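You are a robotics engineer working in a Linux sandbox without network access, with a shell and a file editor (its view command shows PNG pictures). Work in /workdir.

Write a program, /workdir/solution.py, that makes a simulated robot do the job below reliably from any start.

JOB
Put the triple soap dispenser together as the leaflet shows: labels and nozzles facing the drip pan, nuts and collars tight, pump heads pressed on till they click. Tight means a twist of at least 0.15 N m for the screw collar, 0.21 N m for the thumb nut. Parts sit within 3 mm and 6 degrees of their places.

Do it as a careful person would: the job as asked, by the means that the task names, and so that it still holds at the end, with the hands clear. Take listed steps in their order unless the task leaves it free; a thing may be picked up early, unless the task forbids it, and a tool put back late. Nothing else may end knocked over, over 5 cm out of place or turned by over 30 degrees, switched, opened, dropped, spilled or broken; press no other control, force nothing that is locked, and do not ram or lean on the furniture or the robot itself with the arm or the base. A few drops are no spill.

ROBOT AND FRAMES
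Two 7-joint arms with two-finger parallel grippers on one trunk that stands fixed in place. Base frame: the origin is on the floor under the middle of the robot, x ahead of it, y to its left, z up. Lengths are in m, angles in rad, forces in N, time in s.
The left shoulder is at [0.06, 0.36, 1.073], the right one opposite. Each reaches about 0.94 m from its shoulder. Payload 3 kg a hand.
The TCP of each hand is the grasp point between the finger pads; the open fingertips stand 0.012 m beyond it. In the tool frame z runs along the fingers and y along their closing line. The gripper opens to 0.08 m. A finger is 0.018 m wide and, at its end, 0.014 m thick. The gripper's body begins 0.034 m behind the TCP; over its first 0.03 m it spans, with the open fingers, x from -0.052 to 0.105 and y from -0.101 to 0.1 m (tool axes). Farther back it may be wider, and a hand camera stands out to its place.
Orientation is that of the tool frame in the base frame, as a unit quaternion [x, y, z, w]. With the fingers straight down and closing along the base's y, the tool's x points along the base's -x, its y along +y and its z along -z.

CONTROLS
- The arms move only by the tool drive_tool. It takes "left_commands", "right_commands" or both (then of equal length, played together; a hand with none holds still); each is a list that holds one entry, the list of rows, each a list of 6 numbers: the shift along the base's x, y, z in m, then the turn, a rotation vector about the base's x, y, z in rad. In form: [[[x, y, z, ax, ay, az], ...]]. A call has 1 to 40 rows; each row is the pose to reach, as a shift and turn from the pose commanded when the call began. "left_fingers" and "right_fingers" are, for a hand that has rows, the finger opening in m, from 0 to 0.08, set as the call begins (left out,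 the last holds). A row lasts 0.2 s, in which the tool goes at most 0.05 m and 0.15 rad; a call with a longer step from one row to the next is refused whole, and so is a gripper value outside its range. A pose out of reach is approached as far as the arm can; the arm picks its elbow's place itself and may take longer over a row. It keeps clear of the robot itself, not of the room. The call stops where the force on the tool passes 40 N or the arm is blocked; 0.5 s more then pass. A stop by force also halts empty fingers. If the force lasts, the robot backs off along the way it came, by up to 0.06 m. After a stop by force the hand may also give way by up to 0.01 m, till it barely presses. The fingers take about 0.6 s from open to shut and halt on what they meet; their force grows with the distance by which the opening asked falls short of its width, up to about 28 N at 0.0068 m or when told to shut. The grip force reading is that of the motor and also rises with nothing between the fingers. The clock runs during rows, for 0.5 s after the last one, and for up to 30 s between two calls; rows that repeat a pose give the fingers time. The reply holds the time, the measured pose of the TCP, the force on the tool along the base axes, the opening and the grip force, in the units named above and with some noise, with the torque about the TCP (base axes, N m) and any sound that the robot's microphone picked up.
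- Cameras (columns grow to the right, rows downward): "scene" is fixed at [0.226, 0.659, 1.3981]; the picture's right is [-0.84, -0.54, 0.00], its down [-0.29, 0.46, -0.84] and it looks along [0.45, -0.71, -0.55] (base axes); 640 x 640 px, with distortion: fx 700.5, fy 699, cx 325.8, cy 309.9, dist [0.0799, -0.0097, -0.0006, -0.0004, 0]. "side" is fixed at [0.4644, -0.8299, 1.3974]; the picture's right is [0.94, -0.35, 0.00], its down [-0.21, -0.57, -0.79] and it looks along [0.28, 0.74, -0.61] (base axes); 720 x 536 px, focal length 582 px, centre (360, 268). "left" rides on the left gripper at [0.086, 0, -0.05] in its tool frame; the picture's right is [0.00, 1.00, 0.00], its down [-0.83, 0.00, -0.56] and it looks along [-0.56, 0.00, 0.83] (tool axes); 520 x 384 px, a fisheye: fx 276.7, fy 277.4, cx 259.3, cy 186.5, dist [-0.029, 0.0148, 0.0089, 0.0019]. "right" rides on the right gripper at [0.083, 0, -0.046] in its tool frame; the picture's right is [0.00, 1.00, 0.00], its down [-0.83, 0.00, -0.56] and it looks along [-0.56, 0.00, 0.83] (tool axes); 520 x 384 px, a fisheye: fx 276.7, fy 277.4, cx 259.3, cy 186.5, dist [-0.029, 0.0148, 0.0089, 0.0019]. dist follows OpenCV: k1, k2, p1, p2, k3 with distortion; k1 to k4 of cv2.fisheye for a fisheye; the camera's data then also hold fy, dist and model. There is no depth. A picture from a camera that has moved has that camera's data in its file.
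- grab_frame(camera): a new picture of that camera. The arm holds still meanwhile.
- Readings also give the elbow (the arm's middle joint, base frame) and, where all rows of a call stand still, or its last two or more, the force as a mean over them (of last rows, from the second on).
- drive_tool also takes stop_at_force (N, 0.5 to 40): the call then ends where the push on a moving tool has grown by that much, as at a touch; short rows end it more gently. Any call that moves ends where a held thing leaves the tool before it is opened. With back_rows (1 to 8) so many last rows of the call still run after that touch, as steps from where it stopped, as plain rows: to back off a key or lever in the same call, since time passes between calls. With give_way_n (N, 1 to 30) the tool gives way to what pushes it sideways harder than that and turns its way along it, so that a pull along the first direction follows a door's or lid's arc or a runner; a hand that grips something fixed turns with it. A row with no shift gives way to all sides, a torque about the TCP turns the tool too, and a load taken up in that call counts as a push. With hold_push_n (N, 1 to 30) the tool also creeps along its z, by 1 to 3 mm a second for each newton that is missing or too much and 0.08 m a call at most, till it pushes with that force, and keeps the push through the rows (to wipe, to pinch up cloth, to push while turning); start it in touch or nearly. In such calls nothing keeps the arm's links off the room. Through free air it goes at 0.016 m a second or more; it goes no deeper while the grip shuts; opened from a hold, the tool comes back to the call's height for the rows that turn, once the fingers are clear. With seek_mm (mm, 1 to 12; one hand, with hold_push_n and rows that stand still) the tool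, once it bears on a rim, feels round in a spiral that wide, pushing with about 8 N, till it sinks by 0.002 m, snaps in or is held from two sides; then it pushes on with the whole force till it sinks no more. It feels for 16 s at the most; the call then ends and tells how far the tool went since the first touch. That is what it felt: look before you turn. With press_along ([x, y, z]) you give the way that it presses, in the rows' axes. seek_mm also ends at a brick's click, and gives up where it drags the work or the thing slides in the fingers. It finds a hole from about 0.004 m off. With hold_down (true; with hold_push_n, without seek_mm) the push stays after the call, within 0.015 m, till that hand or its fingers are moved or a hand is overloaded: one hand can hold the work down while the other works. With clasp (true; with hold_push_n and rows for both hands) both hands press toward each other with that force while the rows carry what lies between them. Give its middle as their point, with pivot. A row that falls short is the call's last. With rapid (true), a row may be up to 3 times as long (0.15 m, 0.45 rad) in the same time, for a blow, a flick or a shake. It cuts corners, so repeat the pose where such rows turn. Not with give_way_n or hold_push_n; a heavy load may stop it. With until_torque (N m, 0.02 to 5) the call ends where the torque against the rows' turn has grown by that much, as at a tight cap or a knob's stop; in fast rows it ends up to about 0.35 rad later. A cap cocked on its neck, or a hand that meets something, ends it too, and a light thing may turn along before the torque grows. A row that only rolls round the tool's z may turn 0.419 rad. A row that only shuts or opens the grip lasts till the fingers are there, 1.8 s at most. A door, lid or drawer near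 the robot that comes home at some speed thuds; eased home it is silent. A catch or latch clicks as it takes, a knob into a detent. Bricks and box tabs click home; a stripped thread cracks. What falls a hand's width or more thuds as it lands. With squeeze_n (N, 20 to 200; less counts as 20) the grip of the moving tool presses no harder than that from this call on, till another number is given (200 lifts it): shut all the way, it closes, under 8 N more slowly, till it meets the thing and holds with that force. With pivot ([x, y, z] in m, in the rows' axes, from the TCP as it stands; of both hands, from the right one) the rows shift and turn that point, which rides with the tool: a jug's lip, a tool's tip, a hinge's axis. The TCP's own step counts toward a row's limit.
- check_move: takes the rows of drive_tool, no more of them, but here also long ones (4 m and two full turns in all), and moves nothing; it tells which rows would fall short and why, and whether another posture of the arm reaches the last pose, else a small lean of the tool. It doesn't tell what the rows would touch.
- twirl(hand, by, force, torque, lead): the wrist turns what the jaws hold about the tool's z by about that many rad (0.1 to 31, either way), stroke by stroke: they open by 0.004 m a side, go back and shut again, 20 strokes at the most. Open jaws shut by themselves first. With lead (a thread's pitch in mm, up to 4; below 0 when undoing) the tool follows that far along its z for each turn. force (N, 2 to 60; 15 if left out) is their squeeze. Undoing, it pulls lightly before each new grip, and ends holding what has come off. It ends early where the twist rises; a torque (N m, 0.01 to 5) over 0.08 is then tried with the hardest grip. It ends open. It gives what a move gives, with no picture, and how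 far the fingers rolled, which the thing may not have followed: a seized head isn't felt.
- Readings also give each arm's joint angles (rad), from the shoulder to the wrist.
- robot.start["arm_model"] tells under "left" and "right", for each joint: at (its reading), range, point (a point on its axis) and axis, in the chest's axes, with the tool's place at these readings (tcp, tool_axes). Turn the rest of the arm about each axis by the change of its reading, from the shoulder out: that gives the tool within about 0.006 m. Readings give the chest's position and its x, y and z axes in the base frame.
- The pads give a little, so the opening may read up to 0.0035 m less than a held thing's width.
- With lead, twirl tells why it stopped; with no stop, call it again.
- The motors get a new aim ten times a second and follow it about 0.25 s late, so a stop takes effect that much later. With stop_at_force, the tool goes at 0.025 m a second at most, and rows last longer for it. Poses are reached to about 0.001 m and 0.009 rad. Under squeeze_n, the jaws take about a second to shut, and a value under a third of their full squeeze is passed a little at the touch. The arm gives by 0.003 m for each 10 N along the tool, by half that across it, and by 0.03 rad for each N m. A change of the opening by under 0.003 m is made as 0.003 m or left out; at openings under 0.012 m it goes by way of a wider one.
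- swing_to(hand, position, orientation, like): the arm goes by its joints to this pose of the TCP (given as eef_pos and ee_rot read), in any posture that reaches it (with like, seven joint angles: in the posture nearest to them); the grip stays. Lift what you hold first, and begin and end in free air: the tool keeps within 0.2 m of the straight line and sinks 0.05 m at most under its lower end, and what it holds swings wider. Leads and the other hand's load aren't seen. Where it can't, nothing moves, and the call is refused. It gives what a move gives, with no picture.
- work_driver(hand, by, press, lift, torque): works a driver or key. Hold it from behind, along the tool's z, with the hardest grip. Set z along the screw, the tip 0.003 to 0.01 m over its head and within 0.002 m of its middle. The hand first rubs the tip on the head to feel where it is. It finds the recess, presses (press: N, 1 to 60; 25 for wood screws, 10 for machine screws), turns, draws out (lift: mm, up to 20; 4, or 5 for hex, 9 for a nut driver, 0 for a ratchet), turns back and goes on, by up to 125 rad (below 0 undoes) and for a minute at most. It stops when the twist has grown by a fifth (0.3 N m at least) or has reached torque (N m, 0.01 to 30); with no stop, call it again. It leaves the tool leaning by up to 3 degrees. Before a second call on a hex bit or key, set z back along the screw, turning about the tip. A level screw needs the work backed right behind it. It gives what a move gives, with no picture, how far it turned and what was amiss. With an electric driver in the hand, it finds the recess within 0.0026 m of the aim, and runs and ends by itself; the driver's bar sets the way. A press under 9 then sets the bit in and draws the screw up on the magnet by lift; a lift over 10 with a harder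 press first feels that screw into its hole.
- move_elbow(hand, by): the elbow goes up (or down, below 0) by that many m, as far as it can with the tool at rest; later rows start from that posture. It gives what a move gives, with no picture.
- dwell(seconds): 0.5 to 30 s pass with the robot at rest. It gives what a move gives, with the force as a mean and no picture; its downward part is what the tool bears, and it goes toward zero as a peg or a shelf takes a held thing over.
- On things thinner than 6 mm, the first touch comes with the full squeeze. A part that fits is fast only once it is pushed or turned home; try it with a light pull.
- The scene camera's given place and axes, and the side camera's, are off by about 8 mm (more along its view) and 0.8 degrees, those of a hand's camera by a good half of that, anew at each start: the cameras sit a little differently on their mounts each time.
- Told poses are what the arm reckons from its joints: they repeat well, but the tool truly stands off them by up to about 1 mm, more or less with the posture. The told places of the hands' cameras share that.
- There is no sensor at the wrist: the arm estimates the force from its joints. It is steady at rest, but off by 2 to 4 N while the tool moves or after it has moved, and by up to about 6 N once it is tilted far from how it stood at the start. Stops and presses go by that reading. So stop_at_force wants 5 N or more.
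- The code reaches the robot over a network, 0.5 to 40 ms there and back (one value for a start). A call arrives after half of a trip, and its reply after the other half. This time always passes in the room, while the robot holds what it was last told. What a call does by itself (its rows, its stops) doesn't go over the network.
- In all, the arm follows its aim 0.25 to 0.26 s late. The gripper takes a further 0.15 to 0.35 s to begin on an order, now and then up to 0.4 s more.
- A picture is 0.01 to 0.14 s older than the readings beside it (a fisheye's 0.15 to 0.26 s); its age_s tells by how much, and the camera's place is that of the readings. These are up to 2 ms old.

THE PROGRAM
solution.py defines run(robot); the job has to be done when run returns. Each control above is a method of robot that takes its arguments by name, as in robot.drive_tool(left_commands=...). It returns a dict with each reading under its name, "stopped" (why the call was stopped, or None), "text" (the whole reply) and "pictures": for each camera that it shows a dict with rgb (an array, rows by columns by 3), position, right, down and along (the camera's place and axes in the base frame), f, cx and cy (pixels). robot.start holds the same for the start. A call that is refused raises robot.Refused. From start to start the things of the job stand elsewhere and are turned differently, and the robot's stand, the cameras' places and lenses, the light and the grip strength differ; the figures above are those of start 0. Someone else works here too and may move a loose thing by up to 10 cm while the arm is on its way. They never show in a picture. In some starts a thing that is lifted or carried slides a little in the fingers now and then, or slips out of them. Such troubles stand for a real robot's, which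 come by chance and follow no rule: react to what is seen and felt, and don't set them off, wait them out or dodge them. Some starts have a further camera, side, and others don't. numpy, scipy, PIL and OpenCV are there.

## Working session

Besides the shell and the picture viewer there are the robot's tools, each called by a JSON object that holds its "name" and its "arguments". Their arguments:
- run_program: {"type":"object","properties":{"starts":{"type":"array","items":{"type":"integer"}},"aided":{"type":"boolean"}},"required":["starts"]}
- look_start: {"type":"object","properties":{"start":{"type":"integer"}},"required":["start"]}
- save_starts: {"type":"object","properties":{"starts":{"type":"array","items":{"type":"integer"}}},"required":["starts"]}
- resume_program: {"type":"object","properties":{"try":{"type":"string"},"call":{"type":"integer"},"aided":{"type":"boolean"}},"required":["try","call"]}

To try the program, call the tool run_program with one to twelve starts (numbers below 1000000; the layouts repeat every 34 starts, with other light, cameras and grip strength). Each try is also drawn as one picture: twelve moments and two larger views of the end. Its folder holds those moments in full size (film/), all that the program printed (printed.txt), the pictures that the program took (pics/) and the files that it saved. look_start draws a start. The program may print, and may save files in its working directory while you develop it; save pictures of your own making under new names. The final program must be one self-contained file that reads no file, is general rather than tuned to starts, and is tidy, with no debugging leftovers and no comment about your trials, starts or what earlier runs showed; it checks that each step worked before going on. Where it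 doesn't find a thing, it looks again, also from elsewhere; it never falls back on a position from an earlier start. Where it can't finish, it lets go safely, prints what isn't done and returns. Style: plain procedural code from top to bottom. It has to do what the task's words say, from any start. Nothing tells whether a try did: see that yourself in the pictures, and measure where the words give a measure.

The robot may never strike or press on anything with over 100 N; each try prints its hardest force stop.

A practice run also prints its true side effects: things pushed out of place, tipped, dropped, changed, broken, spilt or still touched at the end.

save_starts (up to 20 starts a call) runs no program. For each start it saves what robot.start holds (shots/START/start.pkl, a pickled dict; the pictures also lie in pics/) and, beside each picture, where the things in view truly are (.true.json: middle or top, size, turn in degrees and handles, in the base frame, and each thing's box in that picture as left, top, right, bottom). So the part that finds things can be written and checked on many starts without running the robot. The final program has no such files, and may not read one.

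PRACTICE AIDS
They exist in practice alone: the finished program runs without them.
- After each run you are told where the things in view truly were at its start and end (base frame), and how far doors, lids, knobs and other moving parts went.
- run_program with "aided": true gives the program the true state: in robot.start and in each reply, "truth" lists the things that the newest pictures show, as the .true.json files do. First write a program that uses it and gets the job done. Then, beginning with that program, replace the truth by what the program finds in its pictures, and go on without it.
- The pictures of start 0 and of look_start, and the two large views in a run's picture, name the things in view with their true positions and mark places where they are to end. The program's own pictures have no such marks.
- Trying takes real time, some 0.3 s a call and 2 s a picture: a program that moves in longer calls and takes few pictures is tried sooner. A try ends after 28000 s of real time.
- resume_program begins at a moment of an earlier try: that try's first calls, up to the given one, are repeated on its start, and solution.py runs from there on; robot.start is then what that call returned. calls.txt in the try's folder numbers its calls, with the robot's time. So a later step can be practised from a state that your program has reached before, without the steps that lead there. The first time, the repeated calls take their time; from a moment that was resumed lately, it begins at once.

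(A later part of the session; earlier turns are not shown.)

View /workdir/v/a.png

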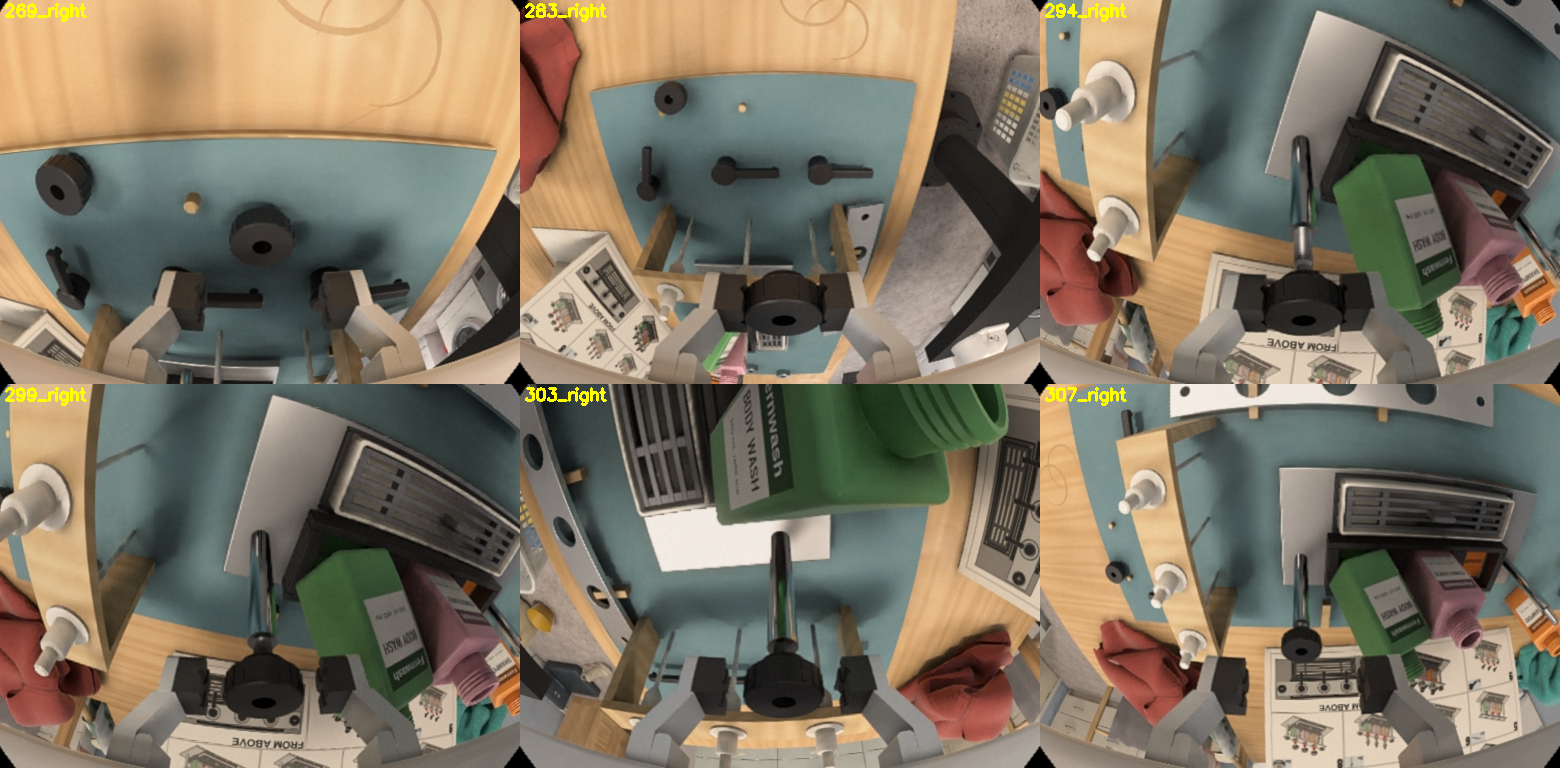

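```bash
cd /workdir && ls && cat lib0.py && cat e.py
```

```text
e.py
geo.py
lib0.py
mont.py
pics
runs
shots
solution.py
start0
summ.py
v
import numpy as np
from scipy.spatial.transform import Rotation as Rot
S={}
SH={'left':np.array([.06,.36,1.073]),'right':np.array([.06,-.36,1.073])}
def Rz(a): return Rot.from_euler('z',a).as_matrix()
def tool(yaw=0,lean=0,roll=0):
    return Rz(yaw)@Rot.from_euler('y',-lean).as_matrix()@Rot.from_euler('x',roll).as_matrix()@np.diag([-1.,1,-1])
def keep(r):
    S.update({k:v for k,v in r.items() if k!='pictures'}); return r
def pose(h): return np.array(S[h+'_eef_pos']),Rot.from_quat(S[h+'_ee_rot']).as_matrix()
def twist(h,p,R):
    v=R.T@(SH[h]-p); a=np.arctan2(v[1],v[0])
    s=1 if h=='left' else -1
    return s*((s*a+3.93)%(2*np.pi)-3.93)
def path(h,p0,R0,p,R,step=.045,turn=.14):
    z0,z1=R0[:,2],R[:,2]; ax=np.cross(z0,z1); sw=ax/(np.linalg.norm(ax)+1e-12)*np.arctan2(np.linalg.norm(ax),z0@z1)
    D=(Rot.from_rotvec(sw).as_matrix()@R0).T@R; a=np.arctan2(D[1,0],D[0,0])
    want=twist(h,p0,R0)-twist(h,p,R); a+=2*np.pi*round((want-a)/(2*np.pi))
    n=int(max(1,np.ceil(np.linalg.norm(p-p0)/step),np.ceil(np.hypot(a,np.linalg.norm(sw))/turn)))
    return [(p0+(p-p0)*t,Rot.from_rotvec(sw*t).as_matrix()@R0@Rz(a*t)) for t in np.arange(1,n+1)/n]
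def rows(poses,p0,R0): return [[float(x) for x in np.r_[p-p0,Rot.from_matrix(R@R0.T).as_rotvec()]] for p,R in poses]
def go(h,p=None,R=None,fingers=None,step=.045,turn=.14,say=False,**k):
    p0,R0=pose(h); p=p0 if p is None else np.array(p,float); R=R0 if R is None else R
    P=path(h,p0,R0,p,R,step,turn)
    if fingers is not None: k[h+'_fingers']=fingers
    for i in range(0,len(P),20):
        r=keep(S['robot'].drive_tool(**{h+'_commands':[rows(P[i:i+20],p0,R0)]},**k)); p0,R0=P[i:i+20][-1]
        if r['stopped']: break
    q,Q=pose(h)
    if say or r['stopped'] or np.linalg.norm(q-p)>.003: print(h[0],'to',p.round(4),'err',((q-p)*1e3).round(1),(Rot.from_matrix(Q@R.T).as_rotvec()*1e3).round(0),'F',S[h+'_ft_force'],'w',S[h+'_width'],(r['stopped'] or '')[:70],extra(r))
    return r
def extra(r):
    return [l for l in r['text'].split('\n') if not l.startswith(('stopped','left_','right_','chest','t:','left joints','right joints'))]
def rel(h,d,**k): return go(h,pose(h)[0]+np.array(d),**k)
def rest(t=.5): return keep(S['robot'].dwell(seconds=t))
def exact(h,p,R,n=3,**k):
    go(h,p,R,**k)
    for i in range(n):
        rest(); q,Q=pose(h)
        if np.linalg.norm(q-p)<.0003 and np.linalg.norm(Rot.from_matrix(Q@R.T).as_rotvec())<.006: break
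        go(h,p,R)
    q,Q=pose(h); print(h[0],'exact',i,((q-p)*1e3).round(1),(Rot.from_matrix(Q@R.T).as_rotvec()*1e3).round(0))
def grip(h,w,**k):
    r=keep(S['robot'].drive_tool(**{h+'_commands':[[[0.]*6]],h+'_fingers':w},**k)); rest()
    print(h[0],'grip',w,'->',S[h+'_width'],S[h+'_grip_force'],'F',S[h+'_ft_force'],r['stopped'],extra(r))
def look(h,wait=True):
    if wait: rest()
    return S['robot'].grab_frame(camera=h)['pictures'][h]
def truth(r,name):
    for t in r['truth']['things'] if isinstance(r['truth'],dict) else r['truth']:
        if name in t['name']: print('   ',t['name'],t['centre'],t['yaw'],t['tilt'])
def run(robot):
    S['robot']=robot; keep(robot.start); main(robot)
def tw(h,**k):
    t=S['t']; r=keep(S['robot'].twirl(hand=h,**k)); print('twirl',k,S[h+'_eef_pos'],S[h+'_width'],S[h+'_ft_force'],S[h+'_ft_torque'],S[h+'_joint angles'][6],round(S['t']-t),r['stopped'],extra(r))
def main(robot):
    pi=np.pi; A=np.array; rad=np.radians
    h='right'; off=A([-.0004,-.0006,0])
    R=tool(pi/2); c=A([.689,-.336,.763])+off
    go(h,c+[0,0,.2],R,fingers=.045); go(h,c+[0,0,.035],R); look(h)
    c[:2]=[t for t in S['truth'] if t['name']=='thumb nut'][0]['centre'][:2]+off[:2]; print(c)
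    exact(h,c+[0,0,.03],R); go(h,c,R,step=.02,say=True); grip(h,0); 
    rel(h,[0,0,.17],step=.025,say=True); look(h); truth(S,'nut')
    t=A([.765,-.13,.859+.014])+off; R=tool(0.3)
    go(h,t+[0,0,.06],R,step=.03); exact(h,t+[0,0,.022],R); look(h); truth(S,'nut')
    go(h,t,R,stop_at_force=6,say=True); truth(S,'nut')
    tw(h,by=6.3,lead=1.25,torque=.3); look(h); truth(S,'nut')
    tw(h,by=31,lead=1.25,torque=.3); look(h); truth(S,'nut')
    rel(h,[0,0,.06]); go(h,[.7,-.13,.95],tool(0)); look(h); truth(S,'nut')
```

```bash
cd /workdir && cat geo.py && cat summ.py && cat mont.py && ls runs runs/009_start1 runs/009_start1/pics
```

```text
import json,glob,cv2,numpy as np
from scipy.spatial.transform import Rotation as Rot
from scipy.optimize import least_squares
def load(f):
    p=json.load(open(f[:-4]+'.json')); p['rgb']=cv2.imread(f)[:,:,::-1].copy(); p['name']=f.split('/')[-1][:-4]
    for k in('position','right','down','along'): p[k]=np.array(p[k],float)
    return p
def pose(p,m=np.zeros(6)):
    R=np.c_[p['right'],p['down'],p['along']]; u,_,v=np.linalg.svd(R); R=u@v
    return R@Rot.from_rotvec(m[3:]).as_matrix(), p['position']+R@m[:3]
def proj(p,X,m=np.zeros(6)):
    R,t=pose(p,m); c=(np.atleast_2d(X)-t)@R
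    r=np.hypot(c[:,0],c[:,1])+1e-12; th=np.arctan2(r,c[:,2]); k=p['dist'];t2=th*th
    d=th*(1+t2*(k[0]+t2*(k[1]+t2*(k[2]+t2*k[3]))))
    return np.c_[p['cx']+p['f']*d*c[:,0]/r,p['cy']+p['fy']*d*c[:,1]/r]
def rays(p,uv,m=np.zeros(6)):
    R,t=pose(p,m); uv=np.atleast_2d(uv).astype(float)
    x=(uv[:,0]-p['cx'])/p['f'];y=(uv[:,1]-p['cy'])/p['fy'];d=np.hypot(x,y)+1e-12;th=d.copy();k=p['dist']
    for _ in range(8):
        t2=th*th; th=d/(1+t2*(k[0]+t2*(k[1]+t2*(k[2]+t2*k[3]))))
    return t,np.c_[np.sin(th)*x/d,np.sin(th)*y/d,np.cos(th)]@R.T
def tri(obs,m):
    A=np.zeros((3,3));b=np.zeros(3)
    for p,uv in obs:
        t,d=rays(p,uv,m);d=d[0];P=np.eye(3)-np.outer(d,d);A+=P;b+=P@t
    return np.linalg.solve(A,b)
def ortho(p,m,z,x0,x1,y0,y1,res=0.0005):
    xs=np.arange(x1,x0,-res);ys=np.arange(y1,y0,-res)
    X,Y=np.meshgrid(xs,ys,indexing='ij')
    uv=proj(p,np.c_[X.ravel(),Y.ravel(),np.full(X.size,z)],m).astype(np.float32).reshape(X.shape+(2,))
    return cv2.remap(p['rgb'],uv[...,0],uv[...,1],cv2.INTER_CUBIC)
def selfcal(P):
    sift=cv2.SIFT_create(contrastThreshold=0.02)
    F=[]
    for p in P:
        g=cv2.resize(cv2.cvtColor(p['rgb'],cv2.COLOR_RGB2GRAY),None,fx=2,fy=2,interpolation=cv2.INTER_CUBIC)
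        k,d=sift.detectAndCompute(g,None); F.append(((np.array([a.pt for a in k])-0.25+0.5)/2-0.5,d))
    pairs=[]
    for i in range(len(P)):
        for j in range(i):
            mm=[a for a,b in cv2.BFMatcher().knnMatch(F[i][1],F[j][1],k=2) if a.distance<0.65*b.distance]
            if not mm: continue
            a=F[i][0][[x.queryIdx for x in mm]];b=F[j][0][[x.trainIdx for x in mm]]
            ok=np.linalg.norm(a-b,axis=1)>3
            if ok.sum()>3: pairs.append((i,j,a[ok],b[ok]))
    def res(m):
        o=[]
        for i,j,a,b in pairs:
            t1,d1=rays(P[i],a,m);t2,d2=rays(P[j],b,m);B=t2-t1
            n1=np.cross(B,d2);n2=np.cross(B,d1)
            o.append(277*(d1*n1).sum(1)/np.sqrt((n1**2).sum(1)+(n2**2).sum(1)))
        return np.r_[np.concatenate(o),m[:3]/0.004,m[3:]/0.008]
    m=np.zeros(6)
    for s in(3,1,0.4): m=least_squares(res,m,loss='cauchy',f_scale=s,x_scale=0.001).x
    r=res(m);print(len(r),np.median(abs(r)),np.median(abs(res(m*0))),m.round(4))
    return m
def grid(img,x1,y1,res,step=0.01):
    img=np.ascontiguousarray(img)
    for i in range(0,img.shape[0]):
        x=x1-i*res
        if abs(x/step-round(x/step))<res/step/2: cv2.line(img,(0,i),(14,i),(255,255,0),1);cv2.putText(img,f'{x*1000:.0f}',(15,i+4),0,0.38,(255,255,0),1)
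    for j in range(0,img.shape[1]):
        y=y1-j*res
        if abs(y/step-round(y/step))<res/step/2: cv2.line(img,(j,0),(j,14),(255,255,0),1);cv2.putText(img,f'{y*1000:.0f}',(j-10,26),0,0.35,(255,255,0),1)
    return img
def seg(a,b,n=None,trim=0.1):
    a=np.array(a,float);b=np.array(b,float)
    t=np.linspace(trim,1-trim,n or 10)[:,None]
    return np.c_[a+(b-a)*t,np.tile((b-a)/np.linalg.norm(b-a),(len(t),1))]
def rect(x0,x1,y0,y1,z,n=10):
    c=[(x0,y0,z),(x1,y0,z),(x1,y1,z),(x0,y1,z)]
    return np.vstack([seg(c[i],c[(i+1)%4],n) for i in range(4)])
def circ(x,y,z,r,n=24):
    a=np.arange(n)*2*np.pi/n
    return np.c_[x+r*np.cos(a),y+r*np.sin(a),np.full(n,z),-np.sin(a),np.cos(a),0*a]
def cyl(p,m,x,y,z0,z1,r,n=8):
    t=pose(p,m)[1];d=t[:2]-[x,y];L=np.linalg.norm(d);a=np.arctan2(d[1],d[0]);b=np.arccos(min(r/L,1))
    return np.vstack([seg((x+r*np.cos(a+s*b),y+r*np.sin(a+s*b),z0),(x+r*np.cos(a+s*b),y+r*np.sin(a+s*b),z1),n) for s in(1,-1)])
def find(p,m,E,reach):
    if 'f32' not in p: p['f32']=cv2.GaussianBlur(p['rgb'].astype(np.float32),(0,0),0.6)
    uv=proj(p,E[:,:3],m);t=proj(p,E[:,:3]+1e-4*E[:,3:6],m)-uv;t/=np.linalg.norm(t,axis=1)[:,None]+1e-12;n=np.c_[-t[:,1],t[:,0]]
    s=np.arange(-reach-1,reach+1.01,0.25);pr=0
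    for k in(-1,0,1):
        q=(uv[:,None]+s[None,:,None]*n[:,None]+k*t[:,None]).astype(np.float32)
        pr=pr+cv2.remap(p['f32'],q[...,0],q[...,1],cv2.INTER_CUBIC)/3
    g=np.linalg.norm(pr[:,4:]-pr[:,:-4],axis=2);s=s[2:-2]
    i=np.argmax(g[:,1:-1],1)+1;r=np.arange(len(i));a,b,c=g[r,i-1],g[r,i],g[r,i+1]
    ok=(b>=a)&(b>=c)&(b>3)&(uv[:,0]>4)&(uv[:,0]<515)&(uv[:,1]>4)&(uv[:,1]<380)&~((uv[:,1]>265)&(abs(uv[:,0]-260)>75))
    o=s[i]+0.25*0.5*(a-c)/np.minimum(a-2*b+c,-1e-6)
    return uv+o[:,None]*n,n,ok
def fit(PP,model,x,reaches=(3,2,1.5,1.5),verbose=True):
    x=np.array(x,float)
    for reach in reaches:
        T=[find(p,m,model(x,p,m),reach) for p,m in PP]
        def res(x): return np.concatenate([(((proj(p,model(x,p,m)[:,:3],m)-t)*n).sum(1))[ok] for (p,m),(t,n,ok) in zip(PP,T)])
        r=least_squares(res,x,loss='cauchy',f_scale=0.4,x_scale=0.001);x=r.x
    if verbose: print(np.round(x*1000,2),'n',len(r.fun),'med',np.median(abs(r.fun)).round(2))
    return x
def draw(p,m,E,sc=3,box=None):
    a=cv2.resize(p['rgb'][:,:,::-1],None,fx=sc,fy=sc,interpolation=cv2.INTER_CUBIC)
    uv=(proj(p,E[:,:3],m)+0.5)*sc-0.5
    for q in uv: cv2.circle(a,(int(round(q[0])),int(round(q[1]))),1,(0,0,255),-1)
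    if box:
        c=uv.mean(0).astype(int);a=cv2.getRectSubPix(a,(box,box),(float(c[0]),float(c[1])))
    return a
def plane(p,m,o,u,v,ur,vr,res,step=0.01):
    us=np.arange(ur[0],ur[1],res);vs=np.arange(vr[1],vr[0],-res)
    V,U=np.meshgrid(vs,us,indexing='ij')
    X=np.array(o)+U.reshape(-1,1)*np.array(u)+V.reshape(-1,1)*np.array(v)
    uv=proj(p,X,m).astype(np.float32).reshape(U.shape+(2,))
    a=np.ascontiguousarray(cv2.remap(p['rgb'],uv[...,0],uv[...,1],cv2.INTER_CUBIC)[:,:,::-1])
    for j,x in enumerate(us):
        if abs(x/step-round(x/step))<res/step/2: a[::6,j]=(0,255,255);cv2.putText(a,f'{x*1000:.0f}',(j-10,12),0,0.35,(0,0,255),1)
    for i,x in enumerate(vs):
        if abs(x/step-round(x/step))<res/step/2: a[i,::6]=(0,255,255);cv2.putText(a,f'{x*1000:.0f}',(0,i+4),0,0.35,(0,0,255),1)
    return a
import json,glob,pickle,numpy as np
for i in range(34):
    d=pickle.load(open(f'shots/{i}/start.pkl','rb'))
    T={}
    for f in glob.glob(f'shots/{i}/pics/*.true.json'):
        for t in json.load(open(f))['things']:
            T[(t['name'],tuple(t['centre']))]=t
    print('---',i,list(d['pictures']),d['chest position'],d['left_eef_pos'],d['right_eef_pos'],'scene',np.round(d['pictures']['scene']['position'],2), d['pictures']['left']['rgb'].shape, d['pictures']['left'].get('model'),d['pictures']['left']['f'])
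    s=''
    for k in sorted(T):
        t=T[k]; s+=f"{t['name'].replace(' ','')[:9]}{t['centre']}y{t['yaw']:.0f}"+(f"T{t['tilt']}" if t['tilt'] else '')+' '
    print(s.replace(', ',',').replace('0.','.'))
import sys,cv2,numpy as np
def mont(files,out,cols=3,sc=1.0):
    ims=[]
    for f in files:
        a=cv2.imread(f) if isinstance(f,str) else f
        a=cv2.resize(a,None,fx=sc,fy=sc,interpolation=cv2.INTER_CUBIC) if sc!=1 else a.copy()
        if isinstance(f,str): cv2.putText(a,f.split('/')[-1][:-4],(4,16),0,0.55,(0,255,255),2)
        ims.append(a)
    H=max(i.shape[0] for i in ims);W=max(i.shape[1] for i in ims)
    rows=(len(ims)+cols-1)//cols
    M=np.zeros((rows*H,cols*W,3),np.uint8)
    for k,i in enumerate(ims): M[k//cols*H:k//cols*H+i.shape[0],k%cols*W:k%cols*W+i.shape[1]]=i
    cv2.imwrite(out,M)
if __name__=='__main__': mont(sys.argv[4:],sys.argv[1],int(sys.argv[2]),float(sys.argv[3]))
runs:
003_start1
004_start1
005_start1
006_start1
007_start1
008_start1
009_start1

runs/009_start1:
calls.txt
film
film.png
pics
printed.txt
solution.py

runs/009_start1/pics:
269_right.json
269_right.png
283_right.json
283_right.png
294_right.json
294_right.png
299_right.json
299_right.png
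303_right.json
303_right.png
307_right.json
307_right.png
```

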